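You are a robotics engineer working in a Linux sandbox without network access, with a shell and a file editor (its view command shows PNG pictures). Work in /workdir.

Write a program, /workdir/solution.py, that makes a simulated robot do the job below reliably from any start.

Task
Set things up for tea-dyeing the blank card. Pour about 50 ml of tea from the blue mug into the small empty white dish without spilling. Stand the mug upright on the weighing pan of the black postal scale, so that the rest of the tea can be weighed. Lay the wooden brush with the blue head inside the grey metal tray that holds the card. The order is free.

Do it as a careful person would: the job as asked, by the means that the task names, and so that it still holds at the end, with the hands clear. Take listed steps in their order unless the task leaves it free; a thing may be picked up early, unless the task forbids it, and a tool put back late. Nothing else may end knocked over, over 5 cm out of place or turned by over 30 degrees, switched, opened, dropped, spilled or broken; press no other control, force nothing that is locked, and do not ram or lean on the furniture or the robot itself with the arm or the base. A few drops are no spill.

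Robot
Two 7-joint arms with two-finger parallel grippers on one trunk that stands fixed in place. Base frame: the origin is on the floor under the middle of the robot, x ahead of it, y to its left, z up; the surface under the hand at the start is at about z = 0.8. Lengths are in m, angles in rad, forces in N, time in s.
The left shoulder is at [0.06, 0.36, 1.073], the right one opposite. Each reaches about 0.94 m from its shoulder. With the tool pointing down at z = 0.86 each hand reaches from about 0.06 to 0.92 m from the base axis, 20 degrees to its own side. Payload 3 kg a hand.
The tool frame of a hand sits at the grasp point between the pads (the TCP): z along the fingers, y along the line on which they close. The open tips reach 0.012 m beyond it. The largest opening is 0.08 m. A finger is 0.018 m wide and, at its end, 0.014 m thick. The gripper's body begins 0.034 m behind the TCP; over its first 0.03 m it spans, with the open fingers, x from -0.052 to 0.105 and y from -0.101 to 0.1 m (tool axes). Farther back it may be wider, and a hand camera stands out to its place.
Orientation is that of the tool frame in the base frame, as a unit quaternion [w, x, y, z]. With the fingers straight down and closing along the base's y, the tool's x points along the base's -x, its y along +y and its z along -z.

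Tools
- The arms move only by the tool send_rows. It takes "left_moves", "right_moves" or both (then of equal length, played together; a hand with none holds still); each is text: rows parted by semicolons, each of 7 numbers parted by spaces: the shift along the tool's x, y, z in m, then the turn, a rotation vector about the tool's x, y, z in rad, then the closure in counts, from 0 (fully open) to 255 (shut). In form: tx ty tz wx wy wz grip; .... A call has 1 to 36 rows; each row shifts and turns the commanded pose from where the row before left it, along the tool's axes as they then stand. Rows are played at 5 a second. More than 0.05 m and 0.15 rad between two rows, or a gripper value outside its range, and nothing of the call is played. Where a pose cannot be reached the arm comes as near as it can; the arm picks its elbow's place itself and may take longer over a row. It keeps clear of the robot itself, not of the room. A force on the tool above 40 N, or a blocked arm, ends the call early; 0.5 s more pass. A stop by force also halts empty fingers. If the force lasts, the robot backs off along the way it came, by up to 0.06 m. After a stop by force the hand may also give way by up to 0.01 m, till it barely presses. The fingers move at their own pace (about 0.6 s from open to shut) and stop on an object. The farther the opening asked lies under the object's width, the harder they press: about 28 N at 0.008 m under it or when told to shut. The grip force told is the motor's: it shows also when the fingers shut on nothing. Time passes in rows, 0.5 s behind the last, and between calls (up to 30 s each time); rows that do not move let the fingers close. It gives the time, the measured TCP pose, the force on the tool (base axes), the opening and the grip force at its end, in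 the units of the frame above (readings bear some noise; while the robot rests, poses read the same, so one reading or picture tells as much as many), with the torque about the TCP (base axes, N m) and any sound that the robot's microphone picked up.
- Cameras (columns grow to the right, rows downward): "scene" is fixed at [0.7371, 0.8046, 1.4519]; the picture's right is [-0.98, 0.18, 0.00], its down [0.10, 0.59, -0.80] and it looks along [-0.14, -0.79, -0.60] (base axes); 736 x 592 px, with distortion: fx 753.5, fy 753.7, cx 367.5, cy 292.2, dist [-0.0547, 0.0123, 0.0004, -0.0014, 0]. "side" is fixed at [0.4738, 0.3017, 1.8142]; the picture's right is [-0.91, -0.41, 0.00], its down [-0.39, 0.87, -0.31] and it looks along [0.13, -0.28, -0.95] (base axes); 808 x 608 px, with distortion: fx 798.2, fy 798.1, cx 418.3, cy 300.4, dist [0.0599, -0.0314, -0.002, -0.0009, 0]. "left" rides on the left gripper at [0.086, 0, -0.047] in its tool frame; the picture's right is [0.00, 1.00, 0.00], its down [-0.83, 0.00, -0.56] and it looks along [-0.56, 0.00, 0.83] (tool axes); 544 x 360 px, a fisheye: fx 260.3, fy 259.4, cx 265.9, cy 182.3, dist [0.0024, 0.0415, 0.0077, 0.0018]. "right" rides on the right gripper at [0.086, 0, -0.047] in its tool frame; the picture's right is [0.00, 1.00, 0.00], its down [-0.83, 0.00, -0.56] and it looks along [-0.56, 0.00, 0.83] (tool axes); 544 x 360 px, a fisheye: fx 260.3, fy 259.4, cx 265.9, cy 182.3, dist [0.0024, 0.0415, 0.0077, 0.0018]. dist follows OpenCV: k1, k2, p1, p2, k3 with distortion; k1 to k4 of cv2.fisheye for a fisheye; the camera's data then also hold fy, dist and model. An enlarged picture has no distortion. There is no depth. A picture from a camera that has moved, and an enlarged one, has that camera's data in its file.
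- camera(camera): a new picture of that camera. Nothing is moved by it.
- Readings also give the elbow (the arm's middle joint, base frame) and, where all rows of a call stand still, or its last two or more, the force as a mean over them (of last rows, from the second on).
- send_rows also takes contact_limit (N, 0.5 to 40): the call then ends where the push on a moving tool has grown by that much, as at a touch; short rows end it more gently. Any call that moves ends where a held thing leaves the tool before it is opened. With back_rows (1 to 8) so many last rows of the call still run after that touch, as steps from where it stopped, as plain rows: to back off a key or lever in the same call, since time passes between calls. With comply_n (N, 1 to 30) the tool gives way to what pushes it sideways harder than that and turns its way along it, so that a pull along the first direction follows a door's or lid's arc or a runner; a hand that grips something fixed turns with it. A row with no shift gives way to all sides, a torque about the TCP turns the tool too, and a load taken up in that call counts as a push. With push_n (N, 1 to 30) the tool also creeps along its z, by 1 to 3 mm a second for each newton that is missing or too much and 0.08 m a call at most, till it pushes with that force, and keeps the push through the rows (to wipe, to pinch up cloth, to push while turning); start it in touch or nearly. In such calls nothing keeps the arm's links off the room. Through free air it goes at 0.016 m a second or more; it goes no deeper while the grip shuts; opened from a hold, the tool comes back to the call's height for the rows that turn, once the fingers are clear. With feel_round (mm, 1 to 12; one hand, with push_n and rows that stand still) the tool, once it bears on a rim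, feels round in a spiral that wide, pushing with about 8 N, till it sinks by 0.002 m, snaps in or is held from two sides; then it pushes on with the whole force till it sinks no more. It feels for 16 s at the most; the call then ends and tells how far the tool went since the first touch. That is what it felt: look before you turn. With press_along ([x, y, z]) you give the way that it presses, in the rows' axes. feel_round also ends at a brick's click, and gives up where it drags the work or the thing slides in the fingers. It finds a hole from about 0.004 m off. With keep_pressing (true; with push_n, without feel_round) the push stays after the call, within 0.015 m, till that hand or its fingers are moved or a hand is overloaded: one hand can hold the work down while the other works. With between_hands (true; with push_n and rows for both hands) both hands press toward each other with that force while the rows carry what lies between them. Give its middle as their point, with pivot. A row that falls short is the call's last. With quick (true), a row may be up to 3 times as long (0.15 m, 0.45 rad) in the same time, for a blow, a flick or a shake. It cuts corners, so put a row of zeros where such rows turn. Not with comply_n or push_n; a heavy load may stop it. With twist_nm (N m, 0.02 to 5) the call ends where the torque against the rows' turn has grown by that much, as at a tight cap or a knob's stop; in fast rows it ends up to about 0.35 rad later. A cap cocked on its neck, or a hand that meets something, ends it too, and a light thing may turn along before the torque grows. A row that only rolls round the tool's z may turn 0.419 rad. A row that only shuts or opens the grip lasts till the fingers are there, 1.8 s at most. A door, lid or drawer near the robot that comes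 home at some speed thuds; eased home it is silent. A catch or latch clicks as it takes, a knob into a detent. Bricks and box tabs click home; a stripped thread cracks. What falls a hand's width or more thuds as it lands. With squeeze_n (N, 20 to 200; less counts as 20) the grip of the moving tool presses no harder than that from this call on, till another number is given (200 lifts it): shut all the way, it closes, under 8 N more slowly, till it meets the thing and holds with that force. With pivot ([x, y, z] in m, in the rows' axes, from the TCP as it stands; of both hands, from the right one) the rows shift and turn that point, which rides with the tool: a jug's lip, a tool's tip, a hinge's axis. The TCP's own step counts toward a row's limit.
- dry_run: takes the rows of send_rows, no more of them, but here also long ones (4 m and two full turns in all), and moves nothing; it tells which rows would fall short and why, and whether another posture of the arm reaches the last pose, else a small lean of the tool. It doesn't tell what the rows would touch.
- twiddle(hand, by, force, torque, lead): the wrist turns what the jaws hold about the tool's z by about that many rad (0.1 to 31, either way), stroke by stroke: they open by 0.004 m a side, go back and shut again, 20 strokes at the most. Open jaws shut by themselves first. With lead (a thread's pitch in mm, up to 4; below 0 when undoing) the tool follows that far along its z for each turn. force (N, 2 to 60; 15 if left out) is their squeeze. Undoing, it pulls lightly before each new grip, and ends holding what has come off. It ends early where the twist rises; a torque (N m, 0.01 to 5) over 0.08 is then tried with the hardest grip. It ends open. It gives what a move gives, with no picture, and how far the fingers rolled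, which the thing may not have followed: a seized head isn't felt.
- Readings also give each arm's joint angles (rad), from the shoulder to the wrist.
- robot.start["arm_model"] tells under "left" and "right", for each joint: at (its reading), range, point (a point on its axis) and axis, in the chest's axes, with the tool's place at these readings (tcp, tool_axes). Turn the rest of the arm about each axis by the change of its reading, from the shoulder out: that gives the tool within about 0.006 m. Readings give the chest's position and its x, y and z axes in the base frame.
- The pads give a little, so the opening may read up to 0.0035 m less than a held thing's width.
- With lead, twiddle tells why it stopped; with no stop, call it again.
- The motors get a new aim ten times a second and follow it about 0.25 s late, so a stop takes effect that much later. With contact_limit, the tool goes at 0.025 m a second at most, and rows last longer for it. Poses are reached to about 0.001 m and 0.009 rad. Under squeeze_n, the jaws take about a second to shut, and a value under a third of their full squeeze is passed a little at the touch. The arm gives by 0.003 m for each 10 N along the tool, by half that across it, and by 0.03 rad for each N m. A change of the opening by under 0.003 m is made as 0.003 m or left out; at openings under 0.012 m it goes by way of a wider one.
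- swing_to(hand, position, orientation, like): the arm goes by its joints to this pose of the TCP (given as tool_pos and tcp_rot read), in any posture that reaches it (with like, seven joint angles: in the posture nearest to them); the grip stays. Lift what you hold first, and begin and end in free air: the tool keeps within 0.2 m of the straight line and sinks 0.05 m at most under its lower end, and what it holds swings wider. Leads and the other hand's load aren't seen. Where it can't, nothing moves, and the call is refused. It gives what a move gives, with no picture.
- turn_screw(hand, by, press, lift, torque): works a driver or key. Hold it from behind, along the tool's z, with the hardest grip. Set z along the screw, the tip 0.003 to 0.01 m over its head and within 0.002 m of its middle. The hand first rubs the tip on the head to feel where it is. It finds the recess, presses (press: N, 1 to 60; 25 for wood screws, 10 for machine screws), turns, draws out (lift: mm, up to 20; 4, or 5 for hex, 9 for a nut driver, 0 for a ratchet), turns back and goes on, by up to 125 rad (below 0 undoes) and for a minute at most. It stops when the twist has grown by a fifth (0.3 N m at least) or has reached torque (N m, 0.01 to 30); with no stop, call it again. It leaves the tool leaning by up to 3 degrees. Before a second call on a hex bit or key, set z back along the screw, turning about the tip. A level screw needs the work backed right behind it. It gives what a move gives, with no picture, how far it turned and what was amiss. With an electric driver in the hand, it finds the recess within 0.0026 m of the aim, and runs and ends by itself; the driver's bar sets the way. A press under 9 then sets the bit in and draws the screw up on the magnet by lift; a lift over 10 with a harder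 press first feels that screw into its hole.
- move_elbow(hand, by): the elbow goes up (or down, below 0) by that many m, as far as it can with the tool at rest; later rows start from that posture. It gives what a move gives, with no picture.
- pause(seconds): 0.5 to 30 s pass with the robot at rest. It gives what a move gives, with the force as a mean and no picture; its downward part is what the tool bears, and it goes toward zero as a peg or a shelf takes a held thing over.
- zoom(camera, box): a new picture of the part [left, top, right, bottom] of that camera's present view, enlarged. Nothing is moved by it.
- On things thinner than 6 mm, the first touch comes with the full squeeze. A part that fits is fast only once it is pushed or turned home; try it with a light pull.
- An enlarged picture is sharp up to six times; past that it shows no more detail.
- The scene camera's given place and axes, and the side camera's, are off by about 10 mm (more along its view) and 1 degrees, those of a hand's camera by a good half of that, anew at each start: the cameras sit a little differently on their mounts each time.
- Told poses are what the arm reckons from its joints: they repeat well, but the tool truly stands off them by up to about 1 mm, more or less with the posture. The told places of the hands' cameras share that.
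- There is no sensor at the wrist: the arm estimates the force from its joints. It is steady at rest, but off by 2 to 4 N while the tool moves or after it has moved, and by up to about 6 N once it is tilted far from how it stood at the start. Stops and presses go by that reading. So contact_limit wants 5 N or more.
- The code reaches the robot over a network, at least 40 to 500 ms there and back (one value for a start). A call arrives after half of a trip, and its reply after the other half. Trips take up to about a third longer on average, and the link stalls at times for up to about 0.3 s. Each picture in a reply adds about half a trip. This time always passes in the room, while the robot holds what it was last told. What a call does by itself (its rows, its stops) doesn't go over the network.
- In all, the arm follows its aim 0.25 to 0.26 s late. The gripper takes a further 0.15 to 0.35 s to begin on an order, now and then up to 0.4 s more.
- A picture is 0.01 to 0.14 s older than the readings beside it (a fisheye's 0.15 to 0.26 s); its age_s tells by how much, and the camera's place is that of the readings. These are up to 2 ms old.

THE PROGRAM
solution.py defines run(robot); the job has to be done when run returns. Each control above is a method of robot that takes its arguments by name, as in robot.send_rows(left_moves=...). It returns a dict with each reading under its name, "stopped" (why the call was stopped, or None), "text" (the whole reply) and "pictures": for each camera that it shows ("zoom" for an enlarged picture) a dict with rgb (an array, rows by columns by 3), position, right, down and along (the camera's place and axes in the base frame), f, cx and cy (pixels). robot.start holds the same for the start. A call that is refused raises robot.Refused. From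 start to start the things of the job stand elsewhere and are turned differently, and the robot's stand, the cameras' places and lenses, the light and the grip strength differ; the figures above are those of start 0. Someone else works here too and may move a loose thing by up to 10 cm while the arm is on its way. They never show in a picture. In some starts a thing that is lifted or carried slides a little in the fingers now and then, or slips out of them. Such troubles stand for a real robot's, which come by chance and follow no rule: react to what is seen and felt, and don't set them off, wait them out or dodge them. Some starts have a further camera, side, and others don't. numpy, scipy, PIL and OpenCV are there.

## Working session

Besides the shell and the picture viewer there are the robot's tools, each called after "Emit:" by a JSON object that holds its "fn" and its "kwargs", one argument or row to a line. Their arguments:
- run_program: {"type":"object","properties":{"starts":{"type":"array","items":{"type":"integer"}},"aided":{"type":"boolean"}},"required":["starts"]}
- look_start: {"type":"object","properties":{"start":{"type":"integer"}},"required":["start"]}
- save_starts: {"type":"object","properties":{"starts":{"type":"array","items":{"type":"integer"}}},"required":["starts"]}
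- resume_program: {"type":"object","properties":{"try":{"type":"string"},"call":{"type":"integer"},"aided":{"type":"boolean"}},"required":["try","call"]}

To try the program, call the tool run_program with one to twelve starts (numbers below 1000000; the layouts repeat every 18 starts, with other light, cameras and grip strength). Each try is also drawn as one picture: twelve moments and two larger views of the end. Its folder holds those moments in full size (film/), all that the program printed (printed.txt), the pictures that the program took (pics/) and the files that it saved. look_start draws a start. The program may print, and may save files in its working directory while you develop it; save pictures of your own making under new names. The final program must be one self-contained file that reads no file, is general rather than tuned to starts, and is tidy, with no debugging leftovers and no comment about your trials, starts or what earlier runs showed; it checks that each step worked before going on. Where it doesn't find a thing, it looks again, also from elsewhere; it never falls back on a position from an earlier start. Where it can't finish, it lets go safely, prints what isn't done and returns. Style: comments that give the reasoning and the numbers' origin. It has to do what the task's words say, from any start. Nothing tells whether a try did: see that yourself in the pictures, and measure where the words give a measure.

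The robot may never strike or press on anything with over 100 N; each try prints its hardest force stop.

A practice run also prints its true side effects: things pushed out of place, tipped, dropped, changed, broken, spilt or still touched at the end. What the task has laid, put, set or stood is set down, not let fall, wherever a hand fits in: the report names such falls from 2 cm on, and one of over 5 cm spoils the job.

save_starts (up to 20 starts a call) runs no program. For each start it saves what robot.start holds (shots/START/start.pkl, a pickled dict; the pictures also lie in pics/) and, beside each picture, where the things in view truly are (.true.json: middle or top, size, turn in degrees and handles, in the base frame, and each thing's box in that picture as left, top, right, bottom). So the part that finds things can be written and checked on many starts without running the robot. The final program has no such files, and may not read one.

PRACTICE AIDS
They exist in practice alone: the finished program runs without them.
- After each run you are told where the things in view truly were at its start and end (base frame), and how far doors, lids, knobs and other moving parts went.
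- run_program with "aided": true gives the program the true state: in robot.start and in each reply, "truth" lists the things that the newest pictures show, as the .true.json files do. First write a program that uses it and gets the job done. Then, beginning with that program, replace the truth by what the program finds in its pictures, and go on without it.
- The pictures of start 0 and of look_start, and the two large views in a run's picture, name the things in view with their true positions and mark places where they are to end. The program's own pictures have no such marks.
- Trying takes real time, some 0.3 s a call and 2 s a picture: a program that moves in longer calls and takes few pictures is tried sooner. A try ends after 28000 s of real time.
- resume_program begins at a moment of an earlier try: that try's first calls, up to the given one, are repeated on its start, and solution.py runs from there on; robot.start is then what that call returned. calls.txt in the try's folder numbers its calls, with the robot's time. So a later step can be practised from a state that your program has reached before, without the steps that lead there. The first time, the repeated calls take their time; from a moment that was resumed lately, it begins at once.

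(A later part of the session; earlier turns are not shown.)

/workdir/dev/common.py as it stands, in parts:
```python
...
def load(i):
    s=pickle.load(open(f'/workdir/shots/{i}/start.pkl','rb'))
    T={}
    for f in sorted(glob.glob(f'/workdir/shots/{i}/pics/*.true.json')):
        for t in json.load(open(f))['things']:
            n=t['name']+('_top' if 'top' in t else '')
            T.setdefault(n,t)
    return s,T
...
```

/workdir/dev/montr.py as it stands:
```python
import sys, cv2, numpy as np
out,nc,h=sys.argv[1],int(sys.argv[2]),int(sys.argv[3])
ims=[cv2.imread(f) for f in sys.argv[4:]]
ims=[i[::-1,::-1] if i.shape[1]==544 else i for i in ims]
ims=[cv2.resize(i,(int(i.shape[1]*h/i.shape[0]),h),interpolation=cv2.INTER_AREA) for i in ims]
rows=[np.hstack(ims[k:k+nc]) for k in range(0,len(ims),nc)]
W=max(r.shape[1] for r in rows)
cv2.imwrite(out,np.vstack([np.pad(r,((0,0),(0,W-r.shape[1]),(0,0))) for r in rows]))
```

```bash
cd /workdir/dev/src; cat d_find.py
```

```text
# ------------------------------------------------------------------ the things (sizes in m)

COUNTER_Z = 0.8
COUNTER_DEPTH = 0.45
MUG_HEIGHT, MUG_RADIUS, MUG_BORE = 0.095, 0.0385, 0.0343
MUG_GLAZE = 0.0367          # radius at which the blue glaze meets the white on top of the rim
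# The middle line of the handle: distance from the mug's axis, height over its foot.
MUG_HANDLE = np.array([(0.047, 0.081), (0.056, 0.081), (0.065, 0.074), (0.071, 0.060),
                       (0.069, 0.046), (0.060, 0.033), (0.049, 0.026)])
DISH_HEIGHT, DISH_RADIUS = 0.030, 0.042
SCALE_SIZE, SCALE_HEIGHT = (0.22, 0.17), 0.018
SCALE_DISPLAY, SCALE_PAN = -0.086, 0.018    # their middles along the scale's length
TRAY_SIZE, TRAY_HEIGHT = (0.24, 0.18), 0.014
CARD_SIZE = (0.127, 0.089)
BRUSH_LENGTH, BRUSH_HEAD, BRUSH_THICKNESS = 0.206, 0.054, 0.008


class Thing:
    """Where something stands: `place` (x, y, z), its `yaw`, and whatever else was measured."""

    def __init__(self, place, yaw=0.0, **more):
        self.place, self.yaw = np.array(place, float), float(yaw)
        self.__dict__.update(more)

    def local(self, points):
        """Points in the thing's own level axes."""
        return (np.asarray(points) - self.place) @ turn(self.yaw * UP)


def colour_masks(view):
    """Which pixels are of the colours looked for, with the light's colour cast taken out."""
    logs = np.log(cv2.GaussianBlur(view.rgb, (0, 0), 0.6) + 8.0)
    level = logs.mean(-1)
    # The room is white and grey for the most part; burnt-out pixels no longer show the cast.
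    lit = (level > np.percentile(level, 40)) & (view.rgb.max(-1) < 250)
    lit &= np.ptp(logs, axis=-1) < 0.4
    red, green, blue = np.moveaxis(logs - (np.median((logs - level[..., None])[lit], 0) if lit.any() else 0), -1, 0)
    return {"blue": (blue - red > 0.33) & (green - red > 0.0) & (blue - green > 0.15),
            "wood": (red - blue > 0.5) & (red - green > 0.15) & (green - blue > 0.2),
            "purple": (blue - green > 0.35) & (red - green > 0.15),
            "green": (green - red > 0.25) & (green - blue > 0.2),
            "tea": (red - blue > 0.3) & (red - green > 0.15)}


class Survey:
    """Several pictures laid over one another as a map of the counter, seen from above."""

    CELL = 0.002
    XS, YS = np.arange(0.30, 1.04, CELL), np.arange(-0.62, 0.66, CELL)

    def __init__(self, views):
        self.views = views
        self.masks = [colour_masks(view) for view in views]
        self.cells = np.stack([*np.meshgrid(self.XS, self.YS, indexing="ij"),
                               np.zeros((len(self.XS), len(self.YS)))], -1)
        self.laid = {}

    def lay(self, images, height):
        """Each view's image at that height over the counter, and where the view has sight."""
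        if height not in self.laid:
            points = self.cells + (COUNTER_Z + height) * UP
            self.laid[height] = ([view.pixels(points).astype(np.float32) for view in self.views],
                                 np.array([clear_of_hand(view, points) for view in self.views]))
        pixels, seen = self.laid[height]
        return np.array([cv2.remap(image.astype(np.float32), at, None, cv2.INTER_LINEAR)
                         for image, at in zip(images, pixels)]), seen

    def colour(self, name, height):
        """The share of the views in which each cell has that colour."""
        maps, seen = self.lay([masks[name] for masks in self.masks], height)
        return (maps * seen).sum(0) / np.maximum(seen.sum(0), 1)

    def edges(self, height):
        """Edge strength (0 to 1) with the doubled angle of the edge's normal, as two layers.

        Doubling makes it blind to which side is lighter, since glare turns the tray from dark to
        white; faint edges count almost as much as strong ones, since the dish is white on white.
        """
        maps, seen = self.lay([view.brightness() for view in self.views], height)
        total = np.zeros(maps.shape[1:], complex)
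        for image, mask in zip(maps, seen):
            slope = ndimage.gaussian_filter(image, 0.7, (1, 0)) + 1j * ndimage.gaussian_filter(image, 0.7, (0, 1))
            total += mask * slope ** 2 / (np.abs(slope) ** 2 + 0.02 ** 2)
        total /= np.maximum(seen.sum(0), 1)
        return [cv2.GaussianBlur(layer.astype(np.float32), (0, 0), 0.8) for layer in (total.real, total.imag)]

    def match(self, edges, outline):
        """For each cell, how well an outline centred there lies along the edges (up to 1)."""
        points, _, outward = outline
        spots = np.rint(points[:, :2] / self.CELL).astype(int)
        half = np.abs(spots).max()
        doubled = (outward[:, 0] + 1j * outward[:, 1]) ** 2 / len(points)
        score = 0
        for layer, weights in zip(edges, (doubled.real, doubled.imag)):
            kernel = np.zeros((2 * half + 1,) * 2, np.float32)
            np.add.at(kernel, tuple((spots + half).T), weights)
            score = score + cv2.filter2D(layer, -1, kernel, borderType=cv2.BORDER_CONSTANT)
        return score

    def best(self, score, allowed, height):
        cell = np.unravel_index(np.where(allowed, score, -1).argmax(), score.shape)
        return self.cells[cell] + (COUNTER_Z + height) * UP, score[cell] if allowed[cell] else -1

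    def best_rectangle(self, size, height, allowed):
        edges = self.edges(height)
        found = [(*self.best(self.match(edges, rectangle_outline((0, 0, 0), yaw, size)), allowed, height), yaw)
                 for yaw in np.radians(np.arange(-90, 90, 2))]
        place, score, yaw = max(found, key=lambda one: one[1])
        return Thing(place, yaw, score=score)

    def off(self, thing, size, margin):
        """The cells that are further than `margin` outside a rectangular thing."""
        if thing is None:
            return np.ones(self.cells.shape[:2], bool)
        return (np.abs(thing.local(self.cells)[..., :2]) > np.array(size) / 2 + margin).any(-1)

    def blobs(self, mask):
        """The connected patches of a mask as arrays of cells, largest first."""
        labels, count = ndimage.label(mask, np.ones((3, 3)))
        sizes = np.bincount(labels.ravel(), minlength=count + 1)[1:]
        return [self.cells[labels == label + 1] for label in np.argsort(-sizes)[:6]]


def rectangle_outline(place, yaw, size, gap=0.004):
    """A level rectangle's sides, short of the corners, which may be rounded."""
    rows = []
    for side in range(4):
        outward, along = heading(yaw + side * np.pi / 2), heading(yaw + (side + 1) * np.pi / 2)
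        half = size[1 - side % 2] / 2 - 0.012
        rows += [(place + outward * size[side % 2] / 2 + along * at, along, outward)
                 for at in np.arange(-half, half, gap)]
    return tuple(np.stack(rows, 1))


def circle_outline(centre, radius, axes=np.eye(3), angles=np.linspace(0, 2 * np.pi, 120, endpoint=False)):
    outward = heading(angles) @ axes.T
    return centre + radius * outward, heading(angles + np.pi / 2) @ axes.T, outward


def find_wall(survey):
    """The x of the wall: of two long edges a counter's depth apart, the far one."""
    middle = np.abs(survey.YS - 0.05) < 0.35
    lines = np.clip(survey.edges(0.0)[0][:, middle].mean(1), 0, None)
    lines = ndimage.maximum_filter1d(lines, 3)
    depth = round(COUNTER_DEPTH / survey.CELL)
    pairs = np.sqrt(lines[depth:]) + np.sqrt(lines[:-depth])
    return survey.XS[depth + ndimage.uniform_filter1d(pairs, 3).argmax()]


def find_scale(survey, on_counter):
    """The scale, with its yaw pointing from the display to the pan; None if it isn't seen."""
    maps, seen = survey.lay([view.brightness() for view in survey.views], SCALE_HEIGHT)
    # Glare lies elsewhere in each view, so the darkest view tells the top's own shade.
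    shade = np.array([image - np.median(image[mask & on_counter]) if (mask & on_counter).any() else image
                      for image, mask in zip(maps, seen)])
    shade = np.where(seen, shade, 0.0).min(0)
    dark = ndimage.uniform_filter((shade < -1.0).astype(float), round(0.14 / survey.CELL))
    scale = survey.best_rectangle(SCALE_SIZE, SCALE_HEIGHT, on_counter & (dark > 0.5))
    if scale.score < 0.35:
        return None
    local = scale.local(survey.cells)
    ends = [np.median(shade[(np.abs(local[..., 0] - side * SCALE_DISPLAY) < 0.010) & (np.abs(local[..., 1]) < 0.026)])
            for side in (1, -1)]
    if ends[1] > ends[0]:
        scale.yaw = wrap(scale.yaw + np.pi)
    return scale


def find_tray(survey, on_counter, scale):
    """The tray: a rectangle of its size, not the scale, with the card's outline inside."""
    tray = survey.best_rectangle(TRAY_SIZE, TRAY_HEIGHT, on_counter & survey.off(scale, SCALE_SIZE, 0.06))
    return tray if tray.score > 0.3 else None


def find_dishes(survey, on_counter, scale, tray, mug):
    """Places that may be the dish, the likeliest first: rings of its rim's size and height."""
    score = survey.match(survey.edges(DISH_HEIGHT), circle_outline(np.zeros(3), DISH_RADIUS - 0.001))
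    allowed = on_counter & survey.off(scale, SCALE_SIZE, 0.01) & survey.off(tray, TRAY_SIZE, 0.01)
    allowed &= survey.off(mug, (0, 0), 0.05)
    dishes = []
    for _ in range(3):
        place, fit = survey.best(score, allowed, DISH_HEIGHT)
        if fit > 0.2:
            dishes.append(Thing(place, score=fit))
            allowed = allowed & survey.off(dishes[-1], (0, 0), 0.05)
    return dishes


def find_mug(survey, on_counter):
    """The mug: `place` is the middle of its rim and `yaw` points to its handle; or None."""
    blobs = survey.blobs(on_counter & (survey.colour("blue", 0.045) > 0.6))
    # The brush's head is blue too, but covers less than 20 square centimetres.
    if not blobs or len(blobs[0]) * survey.CELL ** 2 < 0.0020:
        return None
    steps = np.arange(-0.05, 0.0501, 0.0025)
    feet = blobs[0].mean(0) + COUNTER_Z * UP + np.stack(np.meshgrid(steps, steps, [0.0]), -1).reshape(-1, 3)
    votes, counts = 0, 0
    for view, masks in zip(survey.views, survey.masks):
        facing = np.arctan2(*(view.position - feet.mean(0))[1::-1])
        front = heading(facing + np.radians(np.arange(-75, 76, 25)))
        flanks = heading(facing + np.radians([-90, 90]))
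        # Blue on the wall that faces the camera; not blue beside it, before it, or in the opening.
        inside = [front * MUG_RADIUS + height * UP for height in (0.010, 0.035, 0.060, 0.087)]
        outside = [flanks * (MUG_RADIUS + 0.006) + height * UP for height in (0.015, 0.04, 0.06, 0.08)]
        outside += [front * (MUG_RADIUS + 0.006), front * 0.030 + MUG_HEIGHT * UP]
        for offsets, sign in ((inside, 1), (outside, -1)):
            points = feet[:, None] + np.vstack(offsets)
            seen = clear_of_hand(view, points)
            blue = sample(masks["blue"].astype(np.float32), view.pixels(points))
            votes, counts = votes + (sign * (2 * blue - 1) * seen).sum(1), counts + seen.sum(1)
    best = votes.argmax()
    if votes[best] < max(20, 0.5 * counts[best]):
        return None
    return Thing(feet[best] + MUG_HEIGHT * UP, handle_yaw(survey.views, survey.masks, feet[best]),
                 score=votes[best] / counts[best])


def handle_yaw(views, all_masks, foot):
    """The direction in which a handle would explain the blue seen outside the mug's body."""
    yaws = np.radians(np.arange(0, 360, 4))
    arcs = foot + heading(yaws)[:, None] * MUG_HANDLE[:, :1] + MUG_HANDLE[:, 1:] * UP
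    body = np.vstack([circle_outline(foot + height * UP, MUG_RADIUS + 0.003)[0] for height in (0, MUG_HEIGHT)])
    votes = np.zeros(len(yaws))
    for view, masks in zip(views, all_masks):
        covered = np.zeros(view.rgb.shape[:2], np.float32)
        cv2.fillConvexPoly(covered, cv2.convexHull(np.rint(view.pixels(body)).astype(np.int32)), 1.0)
        pixels = view.pixels(arcs)
        telling = clear_of_hand(view, arcs) & (sample(covered, pixels) < 0.5)
        votes += ((2 * sample(masks["blue"].astype(np.float32), pixels) - 1) * telling).sum(1)
    return wrap(yaws[ndimage.gaussian_filter1d(votes, 1.5, mode="wrap").argmax()])


def find_brush(survey, on_counter):
    """The brush: `place` is its middle and `yaw` points to its head; or None."""
    wood, blue = (survey.colour(name, BRUSH_THICKNESS * 0.75) for name in ("wood", "blue"))
    best = None
    for blob in survey.blobs(on_counter & (ndimage.gaussian_filter(wood, 0.8) > 0.4)):
        if len(blob) < 60:
            break
        axis = np.linalg.svd(blob - blob.mean(0), full_matrices=False)[2][0]
        for ahead in (axis, -axis):
            aside = np.cross(UP, ahead)
            middles = blob.mean(0) + np.arange(-0.06, 0.11, 0.001)[:, None] * ahead

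            def share(layer, first, last, width):
                strip = (np.linspace(first, last, 12)[:, None, None] * ahead
                         + np.array([-width, 0, width])[:, None] * aside).reshape(-1, 3)
                cells = ((middles[:, None] + strip)[..., :2] - survey.cells[0, 0, :2]) / survey.CELL
                return sample(layer, cells[..., ::-1]).mean(1)

            # Wood from the tail to the neck and no further, then blue to the tip.
            tail, neck, tip = -BRUSH_LENGTH / 2, BRUSH_LENGTH / 2 - BRUSH_HEAD, BRUSH_LENGTH / 2
            handle, head = share(wood, tail + 0.015, neck, 0.003), share(blue, neck, tip, 0.008)
            ends = (share(wood, neck - 0.01, neck, 0.003) - share(wood, neck, neck + 0.01, 0.003)
                    + share(wood, tail, tail + 0.02, 0.003) - share(wood, tail - 0.02, tail, 0.003))
            score = handle + 0.5 * head + 0.25 * ends
            at = score.argmax()
            if handle[at] > 0.45 and head[at] > 0.3 and (best is None or score[at] > best.score):
                best = Thing(middles[at] + (COUNTER_Z + BRUSH_THICKNESS / 2) * UP,
                             np.arctan2(ahead[1], ahead[0]), score=score[at])
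    return best


def find_bystanders(survey, on_counter):
    """What else stands high enough to meet the hand, as upright cylinders (radius, height)."""
    found = []
    # The spray bottle is 0.1 m wide and 0.225 m tall; the sponge 0.09 by 0.06 m and 0.032 m tall.
    for colour, level, radius, height in (("purple", 0.04, 0.062, 0.23), ("green", 0.03, 0.058, 0.033)):
        for blob in survey.blobs(on_counter & (survey.colour(colour, level) > 0.6))[:1]:
            if len(blob) * survey.CELL ** 2 > 0.001:
                found.append(Thing(blob.mean(0) + COUNTER_Z * UP, radius=radius, height=height, colour=colour))
    return found
```

```bash
cd /workdir/dev; cat base0.py e6.py common.py g1.py t_find.py
```

```text
import numpy as np, cv2, pickle, time
from scipy.spatial.transform import Rotation as Rot
def Rz(a): return Rot.from_rotvec([0,0,a]).as_matrix()
def Rv(v): return Rot.from_rotvec(v).as_matrix()
DOWN=np.diag([-1.,1,-1])
def tool(yaw=0,pitch=0):
    return Rz(yaw)@Rv([0,-pitch,0])@DOWN
class Bot:
    def __init__(s,robot):
        s.r=robot; s.last=robot.start; s.grip={'left':0,'right':0}; s.n=0
        s.truth={}
        s.note(robot.start)
    def note(s,rep):
        if 'left_tool_pos' in rep: s.last=rep
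        for t in rep.get('truth',[]) or []:
            s.truth[t['name']+('_top' if 'top' in t else '')]=t
        return rep
    def pose(s,h):
        q=s.last[h+'_tcp_rot']
        return np.array(s.last[h+'_tool_pos']),Rot.from_quat([q[1],q[2],q[3],q[0]]).as_matrix()
    def rows(s,h,poses,grip=None):
        p,R=s.pose(h); out=[]
        g=s.grip[h] if grip is None else grip
        for p2,R2 in poses:
            t=R.T@(p2-p); w=Rot.from_matrix(R.T@R2).as_rotvec()
            out.append(' '.join('%.5f'%v for v in [*t,*w])+' %d'%g); p,R=p2,R2
        return out
    def line(s,h,p2,R2,step=0.04,turn=0.12):
        p,R=s.pose(h); w=Rot.from_matrix(R.T@R2).as_rotvec(); p2=np.array(p2,float)
        n=int(max(np.linalg.norm(p2-p)/step,np.linalg.norm(w)/turn))+1
        return [(p+(p2-p)*k/n,R@Rv(w*k/n)) for k in range(1,n+1)]
    def play(s,h,poses,grip=None,**kw):
        if grip is not None: s.grip[h]=grip
        rows=s.rows(h,poses)
        for i in range(0,len(rows),36):
            rep=s.note(s.r.send_rows(**{h+'_moves':'; '.join(rows[i:i+36])},**kw))
            if rep['stopped']: print('STOPPED',rep['stopped']); break
        return rep
    def move(s,h,p2,R2,step=0.04,turn=0.12,grip=None,**kw):
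        rep=s.play(h,s.line(h,p2,R2,step,turn),grip,**kw)
        p,R=s.pose(h)
        print('move',h,np.round(p2,4),'err',np.round(p-p2,4),np.round(Rot.from_matrix(R@R2.T).as_rotvec(),4),'t',rep['t'],'F',rep[h+'_wrist_force'],'M',rep[h+'_moment'],'w',rep[h+'_grip_width'],rep[h+'_grip_force'])
        return rep
    def setgrip(s,h,g,n=1):
        s.grip[h]=g
        rep=s.note(s.r.send_rows(**{h+'_moves':'; '.join(['0 0 0 0 0 0 %d'%g]*n)}))
        print('grip',rep[h+'_grip_width'],rep[h+'_grip_force'],rep[h+'_wrist_force'],rep[h+'_moment'])
        return rep
    def save(s,name,rep):
        s.n+=1
        pickle.dump(rep,open('%02d_%s.pkl'%(s.n,name),'wb'))
def project(p,P):
    P=np.asarray(P,float); d=P-np.asarray(p['position'])
    x=d@np.asarray(p['right']); y=d@np.asarray(p['down']); z=d@np.asarray(p['along'])
    fy=p.get('fy',p['f']); k=p.get('dist')
    if p.get('model')=='fisheye':
        r=np.hypot(x,y)+1e-12; th=np.arctan2(r,z); t2=th*th
        td=th*(1+t2*(k[0]+t2*(k[1]+t2*(k[2]+t2*k[3]))))
        u=x/r*td; v=y/r*td
    else:
        z=np.maximum(z,1e-6); u=x/z; v=y/z
        if k is not None and p.get('model')=='radial':
            r2=u*u+v*v; g=1+r2*(k[0]+r2*(k[1]+r2*k[4]))
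            u,v=u*g+2*k[2]*u*v+k[3]*(r2+2*u*u), v*g+k[2]*(r2+2*v*v)+2*k[3]*u*v
    return np.stack([p['f']*u+p['cx'],fy*v+p['cy']],-1)
def zoom_at(b,cam,pic,P,half):
    uv=project(pic,P); r=half/np.linalg.norm(np.asarray(P)-pic['position'])*pic['f']
    H,W=pic['rgb'].shape[:2]
    box=[int(max(0,uv[0]-r)),int(max(0,uv[1]-r)),int(min(W,uv[0]+r)),int(min(H,uv[1]+r))]
    rep=b.r.zoom(camera=cam,box=box)
    b.note(rep)
    return rep
def mug_axis(t):
    a=np.radians(t['yaw']); return np.array(t['centre'][:2])-0.019*np.array([np.cos(a),np.sin(a)]),a
OFF=0.021
def run(robot):
    b=Bot(robot); b.grip['left']=255
    d=np.array([0.579,0.077,0.815]); pan=np.array([0.676,0.27,0.818])
    R0=tool(0,0.15)
    lip0=np.array([0,0.037+0.038,0.012])
    def pose(th,lip):
        T=Rv([-th,0,0]); return lip-T@lip0,T@R0
    lip=np.array([d[0],d[1]+OFF,0.94])
    b.move('left',*pose(0,lip),step=0.015)
    def tilt(angles):
        ps=[]
        for t in angles:
            t,o=t if isinstance(t,tuple) else (t,OFF)
            lip[1]=d[1]+o; th=np.radians(t); lip[2]=0.836+min(0.095*np.cos(th),(0.041+o)/max(np.tan(th),1e-3))
            ps.append(pose(th,lip.copy()))
        return ps
    b.play('left',tilt(np.linspace(0,42,17)[1:]))
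    b.move('right',[d[0]-0.15,d[1]-0.005,0.925],tool(0,0.85))
    pic=robot.camera(camera='right')['pictures']['right']
    t0=b.last['t']
    b.play('left',tilt([43.5,45,46.5,48]+[(t,np.interp(t,[51,56],[0.021,0.016])) for t in np.arange(48.7,59.3,0.7)]+[(59.2,.016),(58,.016),(55.5,.0155),(52,.015),(48,.015),(44,.015),(41,.015),(40,.015)]))
    print(b.last['t']-t0)
    b.save('z',zoom_at(b,'right',pic,d+[0,-0.005,0.03],0.075))
    b.move('right',[0.42,-0.25,1.05],tool(0,0.5))
    b.play('left',tilt(np.linspace(40,0,13)[1:]))
    g2=np.array([pan[0],pan[1]-0.037,0.883+0.018])
    b.move('left',g2+[0,0,0.03],R0,step=0.015)
    b.move('left',g2,R0,step=0.005)
    b.setgrip('left',150)
    b.move('left',g2+[0,0,0.08],R0)
    b.move('left',[0.6,0.15,1.02],tool(0,-0.3))
    pic=robot.camera(camera='left')['pictures']['left']
    b.save('z',zoom_at(b,'left',pic,d,0.09))
    b.save('z',zoom_at(b,'left',pic,[0.572,0.27,0.818],0.05))
import pickle, json, glob, numpy as np
def load(i):
    s=pickle.load(open(f'/workdir/shots/{i}/start.pkl','rb'))
    T={}
    for f in sorted(glob.glob(f'/workdir/shots/{i}/pics/*.true.json')):
        for t in json.load(open(f))['things']:
            n=t['name']+('_top' if 'top' in t else '')
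            T.setdefault(n,t)
    return s,T
import cv2
def project(p,P):
    P=np.asarray(P,float); d=P-np.asarray(p['position'])
    x=d@np.asarray(p['right']); y=d@np.asarray(p['down']); z=d@np.asarray(p['along'])
    fy=p.get('fy',p['f']); k=p.get('dist')
    if p.get('model')=='fisheye':
        r=np.hypot(x,y)+1e-12; th=np.arctan2(r,z); t2=th*th
        td=th*(1+t2*(k[0]+t2*(k[1]+t2*(k[2]+t2*k[3]))))
        u=x/r*td; v=y/r*td
    else:
        z=np.maximum(z,1e-6); u=x/z; v=y/z
        if k is not None and p.get('model')=='radial':
            r2=u*u+v*v; g=1+r2*(k[0]+r2*(k[1]+r2*k[4]))
            u,v=u*g+2*k[2]*u*v+k[3]*(r2+2*u*u), v*g+k[2]*(r2+2*v*v)+2*k[3]*u*v
    return np.stack([p['f']*u+p['cx'],fy*v+p['cy']],-1)
def topview(p,z=0.8,x0=0.35,x1=1.0,y0=-0.55,y1=0.65,res=0.002):
    xs=np.arange(x1,x0,-res); ys=np.arange(y1,y0,-res)
    X,Y=np.meshgrid(xs,ys,indexing='ij')
    uv=project(p,np.stack([X,Y,np.full_like(X,z)],-1)).astype(np.float32)
    return cv2.remap(p['rgb'],uv[...,0],uv[...,1],cv2.INTER_LINEAR)
def ray(p,uv):
    uv=np.asarray(uv,float).reshape(-1,1,2)
    K=np.array([[p['f'],0,p['cx']],[0,p.get('fy',p['f']),p['cy']],[0,0,1]])
    if p.get('model')=='fisheye': n=cv2.fisheye.undistortPoints(uv,K,np.array(p['dist']))
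    else: n=cv2.undistortPoints(uv,K,np.array(p.get('dist',np.zeros(5))))
    n=n.reshape(-1,2)
    return n[:,:1]*p['right']+n[:,1:]*p['down']+p['along']
from common import *
def pic(f):
    p=json.load(open(f+'.json')); p['rgb']=cv2.imread(f+'.png')[...,::-1].copy()
    for k in ['position','right','down','along']: p[k]=np.array(p[k])
    return p
def rect(p,c,z,half=0.05,res=0.0002):
    xs=c[0]+np.arange(half,-half,-res); ys=c[1]+np.arange(half,-half,-res)
    X,Y=np.meshgrid(xs,ys,indexing='ij')
    uv=project(p,np.stack([X,Y,np.full_like(X,z)],-1)).astype(np.float32)
    return cv2.remap(p['rgb'],uv[...,0],uv[...,1],cv2.INTER_CUBIC)
if __name__=='__main__':
    ims=[]
    for f,c,z in [('007_zoom',(0.8368,0.1194),0.895),('001_zoom',(0.8368,0.1194),0.895),('012_zoom',(0.579,0.077),0.83)]:
        im=rect(pic('/workdir/runs/002_start0/pics/'+f),c,z)
        im=np.clip(im*1.5,0,255).astype(np.uint8)
        for k in range(0,500,25): cv2.line(im,(k,247),(k,253),(255,0,0)); cv2.line(im,(247,k),(253,k),(255,0,0))
        ims.append(im)
    cv2.imwrite('m.png',np.hstack(ims)[...,::-1])
import sys, time, os, pickle
from common import load
for f in ['a_head','b_view','c_cal','d_find']: exec(open(f'src/{f}.py').read())
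def truth(i):
    T={}
    for k in (i%18,i%18+18,i%18+36):
        for n,t in load(k)[1].items(): T.setdefault(n,t)
    return T
def report(i,S):
    T=truth(i); t0=time.time()
    wall=find_wall(S); on=(S.cells[...,0]<wall-0.004)&(S.cells[...,0]>wall-0.45)
    sc=find_scale(S,on); tr=find_tray(S,on,sc); mug=find_mug(S,on); ds=find_dishes(S,on,sc,tr,mug); br=find_brush(S,on); by=find_bystanders(S,on)
    def e(th,n,per=360,dy=0):
        if th is None: return n[:4]+' NONE'
        if n not in T: return n[:4]+' ? %.2f'%th.score
        c=np.array(T[n]['centre']); y=T[n]['yaw']
        if n=='mug': c=c-0.019*heading(np.radians(y))
        d=(th.place-c)[:2]*1000
        return '%s %3.0f %3.0f %4.0f %.2f'%(n[-4:],d[0],d[1],(np.degrees(th.yaw)-y-dy+per/2)%per-per/2 if per else 0,th.score)
    bt=[b for b in by if b.colour=='purple']
    bo=np.round((bt[0].place-T['spray bottle']['centre'])[:2]*1000) if bt and 'spray bottle' in T else len(bt)
    print('%3d w%.3f'%(i,wall),e(sc,'postal scale',360,90),e(tr,'dyeing tray',180),e(mug,'mug'),e(ds[0] if ds else None,'dye dish',0),'%.2f'%(ds[1].score if len(ds)>1 else 0),e(br,'paste brush'),bo,len(by),sep='|',flush=True)
if __name__=='__main__':
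    M=pickle.load(open('mounts.pkl','rb')) if os.path.exists('mounts.pkl') else {}
    for i in eval(sys.argv[1]):
        s,_=load(i)
        for h in ['left','right']:
            if (i,h) not in M: M[i,h]=measure_mount(s['pictures'][h])[0]
        report(i,Survey([View(s['pictures'][h],M[i,h]) for h in ['left','right']]))
    pickle.dump(M,open('mounts.pkl','wb'))
```

```bash
cd /workdir/dev; python3 - <<'E'
from common import *
import numpy as np
np.set_printoptions(precision=3,suppress=True,linewidth=200)
s,T=load(0)
print(s.keys())
import json
print(json.dumps(s['arm_model'])[:3000])
for i in range(18):
    T={}
    for k in (i,i+18,i+36):
        for n,t in load(k)[1].items(): T.setdefault(n,t)
    def f(n):
        if n not in T: return '   -   '
        t=T[n]; c=t.get('centre',t.get('top'))
        return '(%.3f,%.3f,%4.0f)'%(c[0],c[1],t.get('yaw',0))
    m=T['mug']; a=np.radians(m['yaw']); ax=np.array(m['centre'][:2])-0.019*np.array([np.cos(a),np.sin(a)])
    print(i,'mug (%.3f,%.3f,%4.0f)'%(*ax,m['yaw']),'dish',f('dye dish'),'scale',f('postal scale'),'tray',f('dyeing tray'),'brush',f('paste brush'),'bot',f('spray bottle'))
print(T.keys())
E
```

```text
dict_keys(['stopped', 'text', 't', 'left_tool_pos', 'left_tcp_rot', 'left_wrist_force', 'left_moment', 'left_grip_width', 'left_grip_force', 'left_joint angles', 'left_elbow', 'right_tool_pos', 'right_tcp_rot', 'right_wrist_force', 'right_moment', 'right_grip_width', 'right_grip_force', 'right_joint angles', 'right_elbow', 'chest position', 'chest axes', 'pictures', 'arm_model'])
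{"left": {"at": [0.12217, -0.30508, 0.15778, 2.29703, 0.05149, 1.14546, 0.25115], "range": [[-2.86234, 2.86234], [-1.72788, 1.72788], [-2.86234, 2.86234], [0.10472, 3.03687], [-2.86234, 2.86234], [-0.57596, 3.12414], [-3.64774, 2.07694]], "point": [[0.06, 0.36, 0.0], [0.06, 0.36, 0.0], [-0.0342, 0.3716, 0.3014], [0.0413, 0.3492, 0.3259], [0.4121, 0.2496, 0.2429], [0.4121, 0.2496, 0.2429], [0.4975, 0.2277, 0.136]], "axis": [[0.0, 0.0, -1.0], [0.1218, 0.9926, 0.0], [0.2981, -0.0366, -0.9538], [0.269, 0.962, 0.0472], [-0.8827, 0.2267, 0.4115], [0.2488, 0.9685, 0.0003], [-0.0013, 0.0001, 1.0]], "slides": [false, false, false, false, false, false, false], "tcp": [0.4976, 0.2277, 0.036], "tool_axes": [[-1.0, 0.0003, -0.0013], [0.0003, 1.0, -0.0001], [0.0013, -0.0001, -1.0]]}, "right": {"at": [0.30892, 0.00593, 0.07034, 2.03575, -0.0014, 1.09921, 0.38066], "range": [[-2.86234, 2.86234], [-1.72788, 1.72788], [-2.86234, 2.86234], [0.10472, 3.03687], [-2.86234, 2.86234], [-0.57596, 3.12414], [-3.64774, 2.07694]], "point": [[0.06, -0.36, 0.0], [0.06, -0.36, 0.0], [0.0618, -0.3594, 0.316], [0.1384, -0.3289, 0.3155], [0.4911, -0.1883, 0.2148], [0.4911, -0.1883, 0.2148], [0.5729, -0.1557, 0.1079]], "axis": [[0.0, 0.0, 1.0], [-0.3041, 0.9526, 0.0], [0.0056, 0.0018, 1.0], [-0.3702, 0.929, 0.0004], [0.8278, 0.3301, -0.4537], [-0.3708, 0.9287, -0.0009], [0.001, -0.0005, -1.0]], "slides": [false, false, false, false, false, false, false], "tcp": [0.573, -0.1558, 0.0079], "tool_axes": [[-1.0, 0.0008, -0.001], [0.0008, 1.0, -0.0005], [0.001, -0.0005, -1.0]]}}
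0 mug (0.837,0.119, 172) dish (0.579,0.077, 157) scale (0.658,0.270, -90) tray (0.630,-0.087,   3) brush (0.860,-0.074,  66) bot (0.878,-0.300, -90)
1 mug (0.826,0.061, 141) dish (0.547,0.121,-163) scale (0.560,0.276, -90) tray (0.569,-0.109, -97) brush (0.770,-0.126, -97) bot (0.780,-0.295, -90)
2 mug (0.816,0.077, -66) dish (0.629,0.007,  94) scale (0.597,0.170, -90) tray (0.545,-0.185,  83) brush (0.801,-0.206, -74) bot (0.817,-0.400, -90)
3 mug (0.783,0.063, -19) dish (0.580,0.134, -90) scale (0.610,0.274, -90) tray (0.610,-0.046, -90) brush (0.833,-0.129, 156) bot (0.830,-0.297, -90)
4 mug (0.827,-0.176, 153) dish (0.530,0.045, -90) scale (0.560,0.185, -90) tray (0.560,-0.135, -90) brush (0.710,-0.215, -90) bot (0.780,-0.385, -90)
5 mug (0.734,0.056,  96) dish (0.480,0.136, -90) scale (0.510,0.276, -90) tray (0.510,-0.044, -90) brush (0.728,-0.109,   9) bot (0.730,-0.295, -90)
6 mug (0.831,-0.002,-162) dish (0.530,0.018, -90) scale (0.560,0.158, -90) tray (0.560,-0.162, -90) brush (0.764,-0.216, -57) bot (0.780,-0.413, -90)
7 mug (0.778,0.057,  79) dish (0.554,0.130, -90) scale (0.584,0.270, -90) tray (0.584,-0.050, -90) brush (0.788,-0.117, 120) bot (0.804,-0.300, -90)
8 mug (0.738,0.228, -22) dish (0.530,0.129, -90) scale (0.560,0.269, -90) tray (0.679,-0.058,   2) brush (0.600,-0.255, 178) bot (0.780,-0.301, -90)
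9 mug (0.793,0.134,  73) dish (0.580,0.144, -90) scale (0.610,0.284, -90) tray (0.621,-0.175,  88) brush (0.769,-0.072,  78) bot (0.830,-0.286, -90)
10 mug (0.703,0.173,  79) dish (0.480,0.121, -90) scale (0.510,0.261, -90) tray (0.529,-0.166, -94) brush (0.715,-0.083, 108) bot (0.730,-0.309, -90)
11 mug (0.819,0.069, 136) dish (0.580,0.046, -90) scale (0.610,0.186, -90) tray (0.646,-0.133,-168) brush (0.865,-0.154, 117) bot (0.830,-0.384, -90)
12 mug (0.726,0.143, -92) dish (0.530,0.116, -90) scale (0.560,0.256, -90) tray (0.566,-0.136,  72) brush (0.746,-0.088, -94) bot (0.780,-0.315, -90)
13 mug (0.782,0.221,  73) dish (0.530,0.197, -90) scale (0.560,0.337, -90) tray (0.560,0.017, -90) brush (0.649,-0.293, -97) bot (0.780,-0.233, -90)
14 mug (0.809,0.085, 110) dish (0.530,0.031, -90) scale (0.560,0.171, -90) tray (0.560,-0.149, -90) brush (0.745,-0.084, 111) bot (0.780,-0.399, -90)
15 mug (0.782,0.081, 168) dish (0.526,0.080, -90) scale (0.556,0.220, -90) tray (0.502,-0.140,-101) brush (0.706,-0.119,  58) bot    -   
16 mug (0.879,0.113,-168) dish (0.580,0.124, -90) scale (0.610,0.264, -90) tray (0.610,-0.056, -90) brush (0.815,-0.101,-143) bot    -   
17 mug (0.804,-0.078,  88) dish (0.530,0.030, -90) scale (0.560,0.170, -90) tray (0.560,-0.150, -90) brush (0.767,-0.207, -27) bot (0.780,-0.400, -90)
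dict_keys(['mug', 'dye dish', 'postal scale pan_top', 'paste brush', 'dyeing tray_top', 'spray bottle trigger', 'sponge', 'dyeing tray', 'blank dyeing card', 'postal scale tare button', 'spray bottle', 'postal scale', 'wax pellet'])
```

View /workdir/start0/pics/000_side.png

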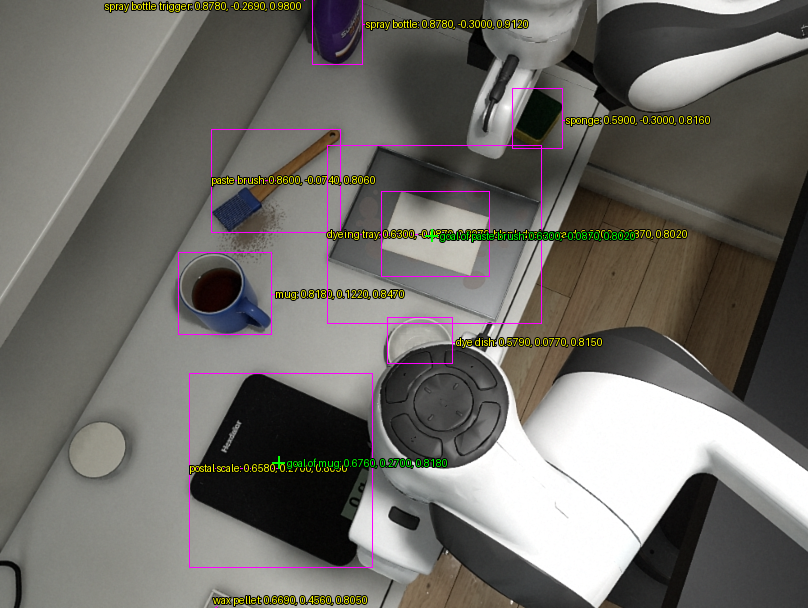

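```bash
cd /workdir/runs; ls; for d in 002_start0 004_start0; do echo $d; ls $d/pics | grep png | tr '\n' ' '; echo; cut -c1-110 $d/calls.txt | head -40; done
```

```text
002_start0
003_start0
004_start0
005_start0
006_start0
007_start0
008_start18
002_start0
000_left.png 000_right.png 000_scene.png 000_side.png 001_zoom.png 002_zoom.png 003_zoom.png 004_zoom.png 006_left.png 007_zoom.png 011_left.png 012_zoom.png 013_zoom.png 
1 0.3 s zoom
2 0.8 s zoom
3 1.2 s zoom
4 1.8 s zoom
5 4.5 s send_rows
6 4.9 s camera
7 5.3 s zoom
8 5.8 s dry_run
9 7.7 s send_rows
10 8.1 s camera
11 8.5 s zoom
12 9.0 s zoom
13 10.5 s pause
004_start0
000_left.png 000_right.png 000_scene.png 000_side.png 012_right.png 013_zoom.png 016_zoom.png 017_zoom.png 018_zoom.png 019_zoom.png 020_zoom.png 021_zoom.png 023_zoom.png 033_zoom.png 
1 2.5 s send_rows
2 6.1 s send_rows
3 8.9 s send_rows
4 10.3 s send_rows
5 12.5 s send_rows
6 16.9 s send_rows
7 20.6 s send_rows
8 23.4 s send_rows
9 23.7 s camera
10 24.2 s zoom
11 26.8 s send_rows
12 27.1 s zoom
13 27.6 s zoom
14 28.1 s zoom
15 28.6 s zoom
16 29.1 s zoom
17 29.6 s zoom
18 31.1 s send_rows
19 31.5 s zoom
20 34.3 s send_rows
21 37.5 s send_rows
22 41.8 s send_rows
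23 44.8 s send_rows
24 46.2 s send_rows
25 47.5 s send_rows
26 47.8 s zoom
```

```bash
cd /workdir/dev; python3 montr.py m.png 3 400 ../runs/002_start0/pics/007_zoom.png ../runs/002_start0/pics/012_zoom.png ../runs/002_start0/pics/013_zoom.png ../runs/003_start0/pics/*_left.png; ls ../runs/003_start0/pics/*.png ../runs/008*/pics/*.png
```

```text
../runs/003_start0/pics/000_left.png
../runs/003_start0/pics/000_right.png
../runs/003_start0/pics/000_scene.png
../runs/003_start0/pics/000_side.png
../runs/003_start0/pics/006_zoom.png
../runs/003_start0/pics/007_left.png
../runs/003_start0/pics/010_left.png
../runs/003_start0/pics/012_zoom.png
../runs/003_start0/pics/013_left.png
../runs/003_start0/pics/020_zoom.png
../runs/003_start0/pics/021_left.png
../runs/003_start0/pics/028_zoom.png
../runs/003_start0/pics/029_left.png
../runs/003_start0/pics/032_zoom.png
../runs/003_start0/pics/033_left.png
../runs/003_start0/pics/035_zoom.png
../runs/003_start0/pics/036_left.png
../runs/003_start0/pics/039_zoom.png
../runs/003_start0/pics/040_left.png
../runs/003_start0/pics/042_zoom.png
../runs/003_start0/pics/043_left.png
../runs/003_start0/pics/045_zoom.png
../runs/003_start0/pics/046_left.png
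../runs/003_start0/pics/049_zoom.png
../runs/003_start0/pics/050_left.png
../runs/003_start0/pics/052_zoom.png
../runs/003_start0/pics/053_left.png
../runs/003_start0/pics/057_zoom.png
../runs/003_start0/pics/058_left.png
../runs/003_start0/pics/066_zoom.png
../runs/003_start0/pics/067_zoom.png
../runs/003_start0/pics/068_left.png
../runs/008_start18/pics/000_left.png
../runs/008_start18/pics/000_right.png
../runs/008_start18/pics/000_scene.png
../runs/008_start18/pics/000_side.png
../runs/008_start18/pics/006_right.png
../runs/008_start18/pics/007_zoom.png
../runs/008_start18/pics/010_right.png
../runs/008_start18/pics/011_zoom.png
../runs/008_start18/pics/015_right.png
../runs/008_start18/pics/016_zoom.png
../runs/008_start18/pics/018_right.png
../runs/008_start18/pics/019_zoom.png
../runs/008_start18/pics/020_zoom.png
```

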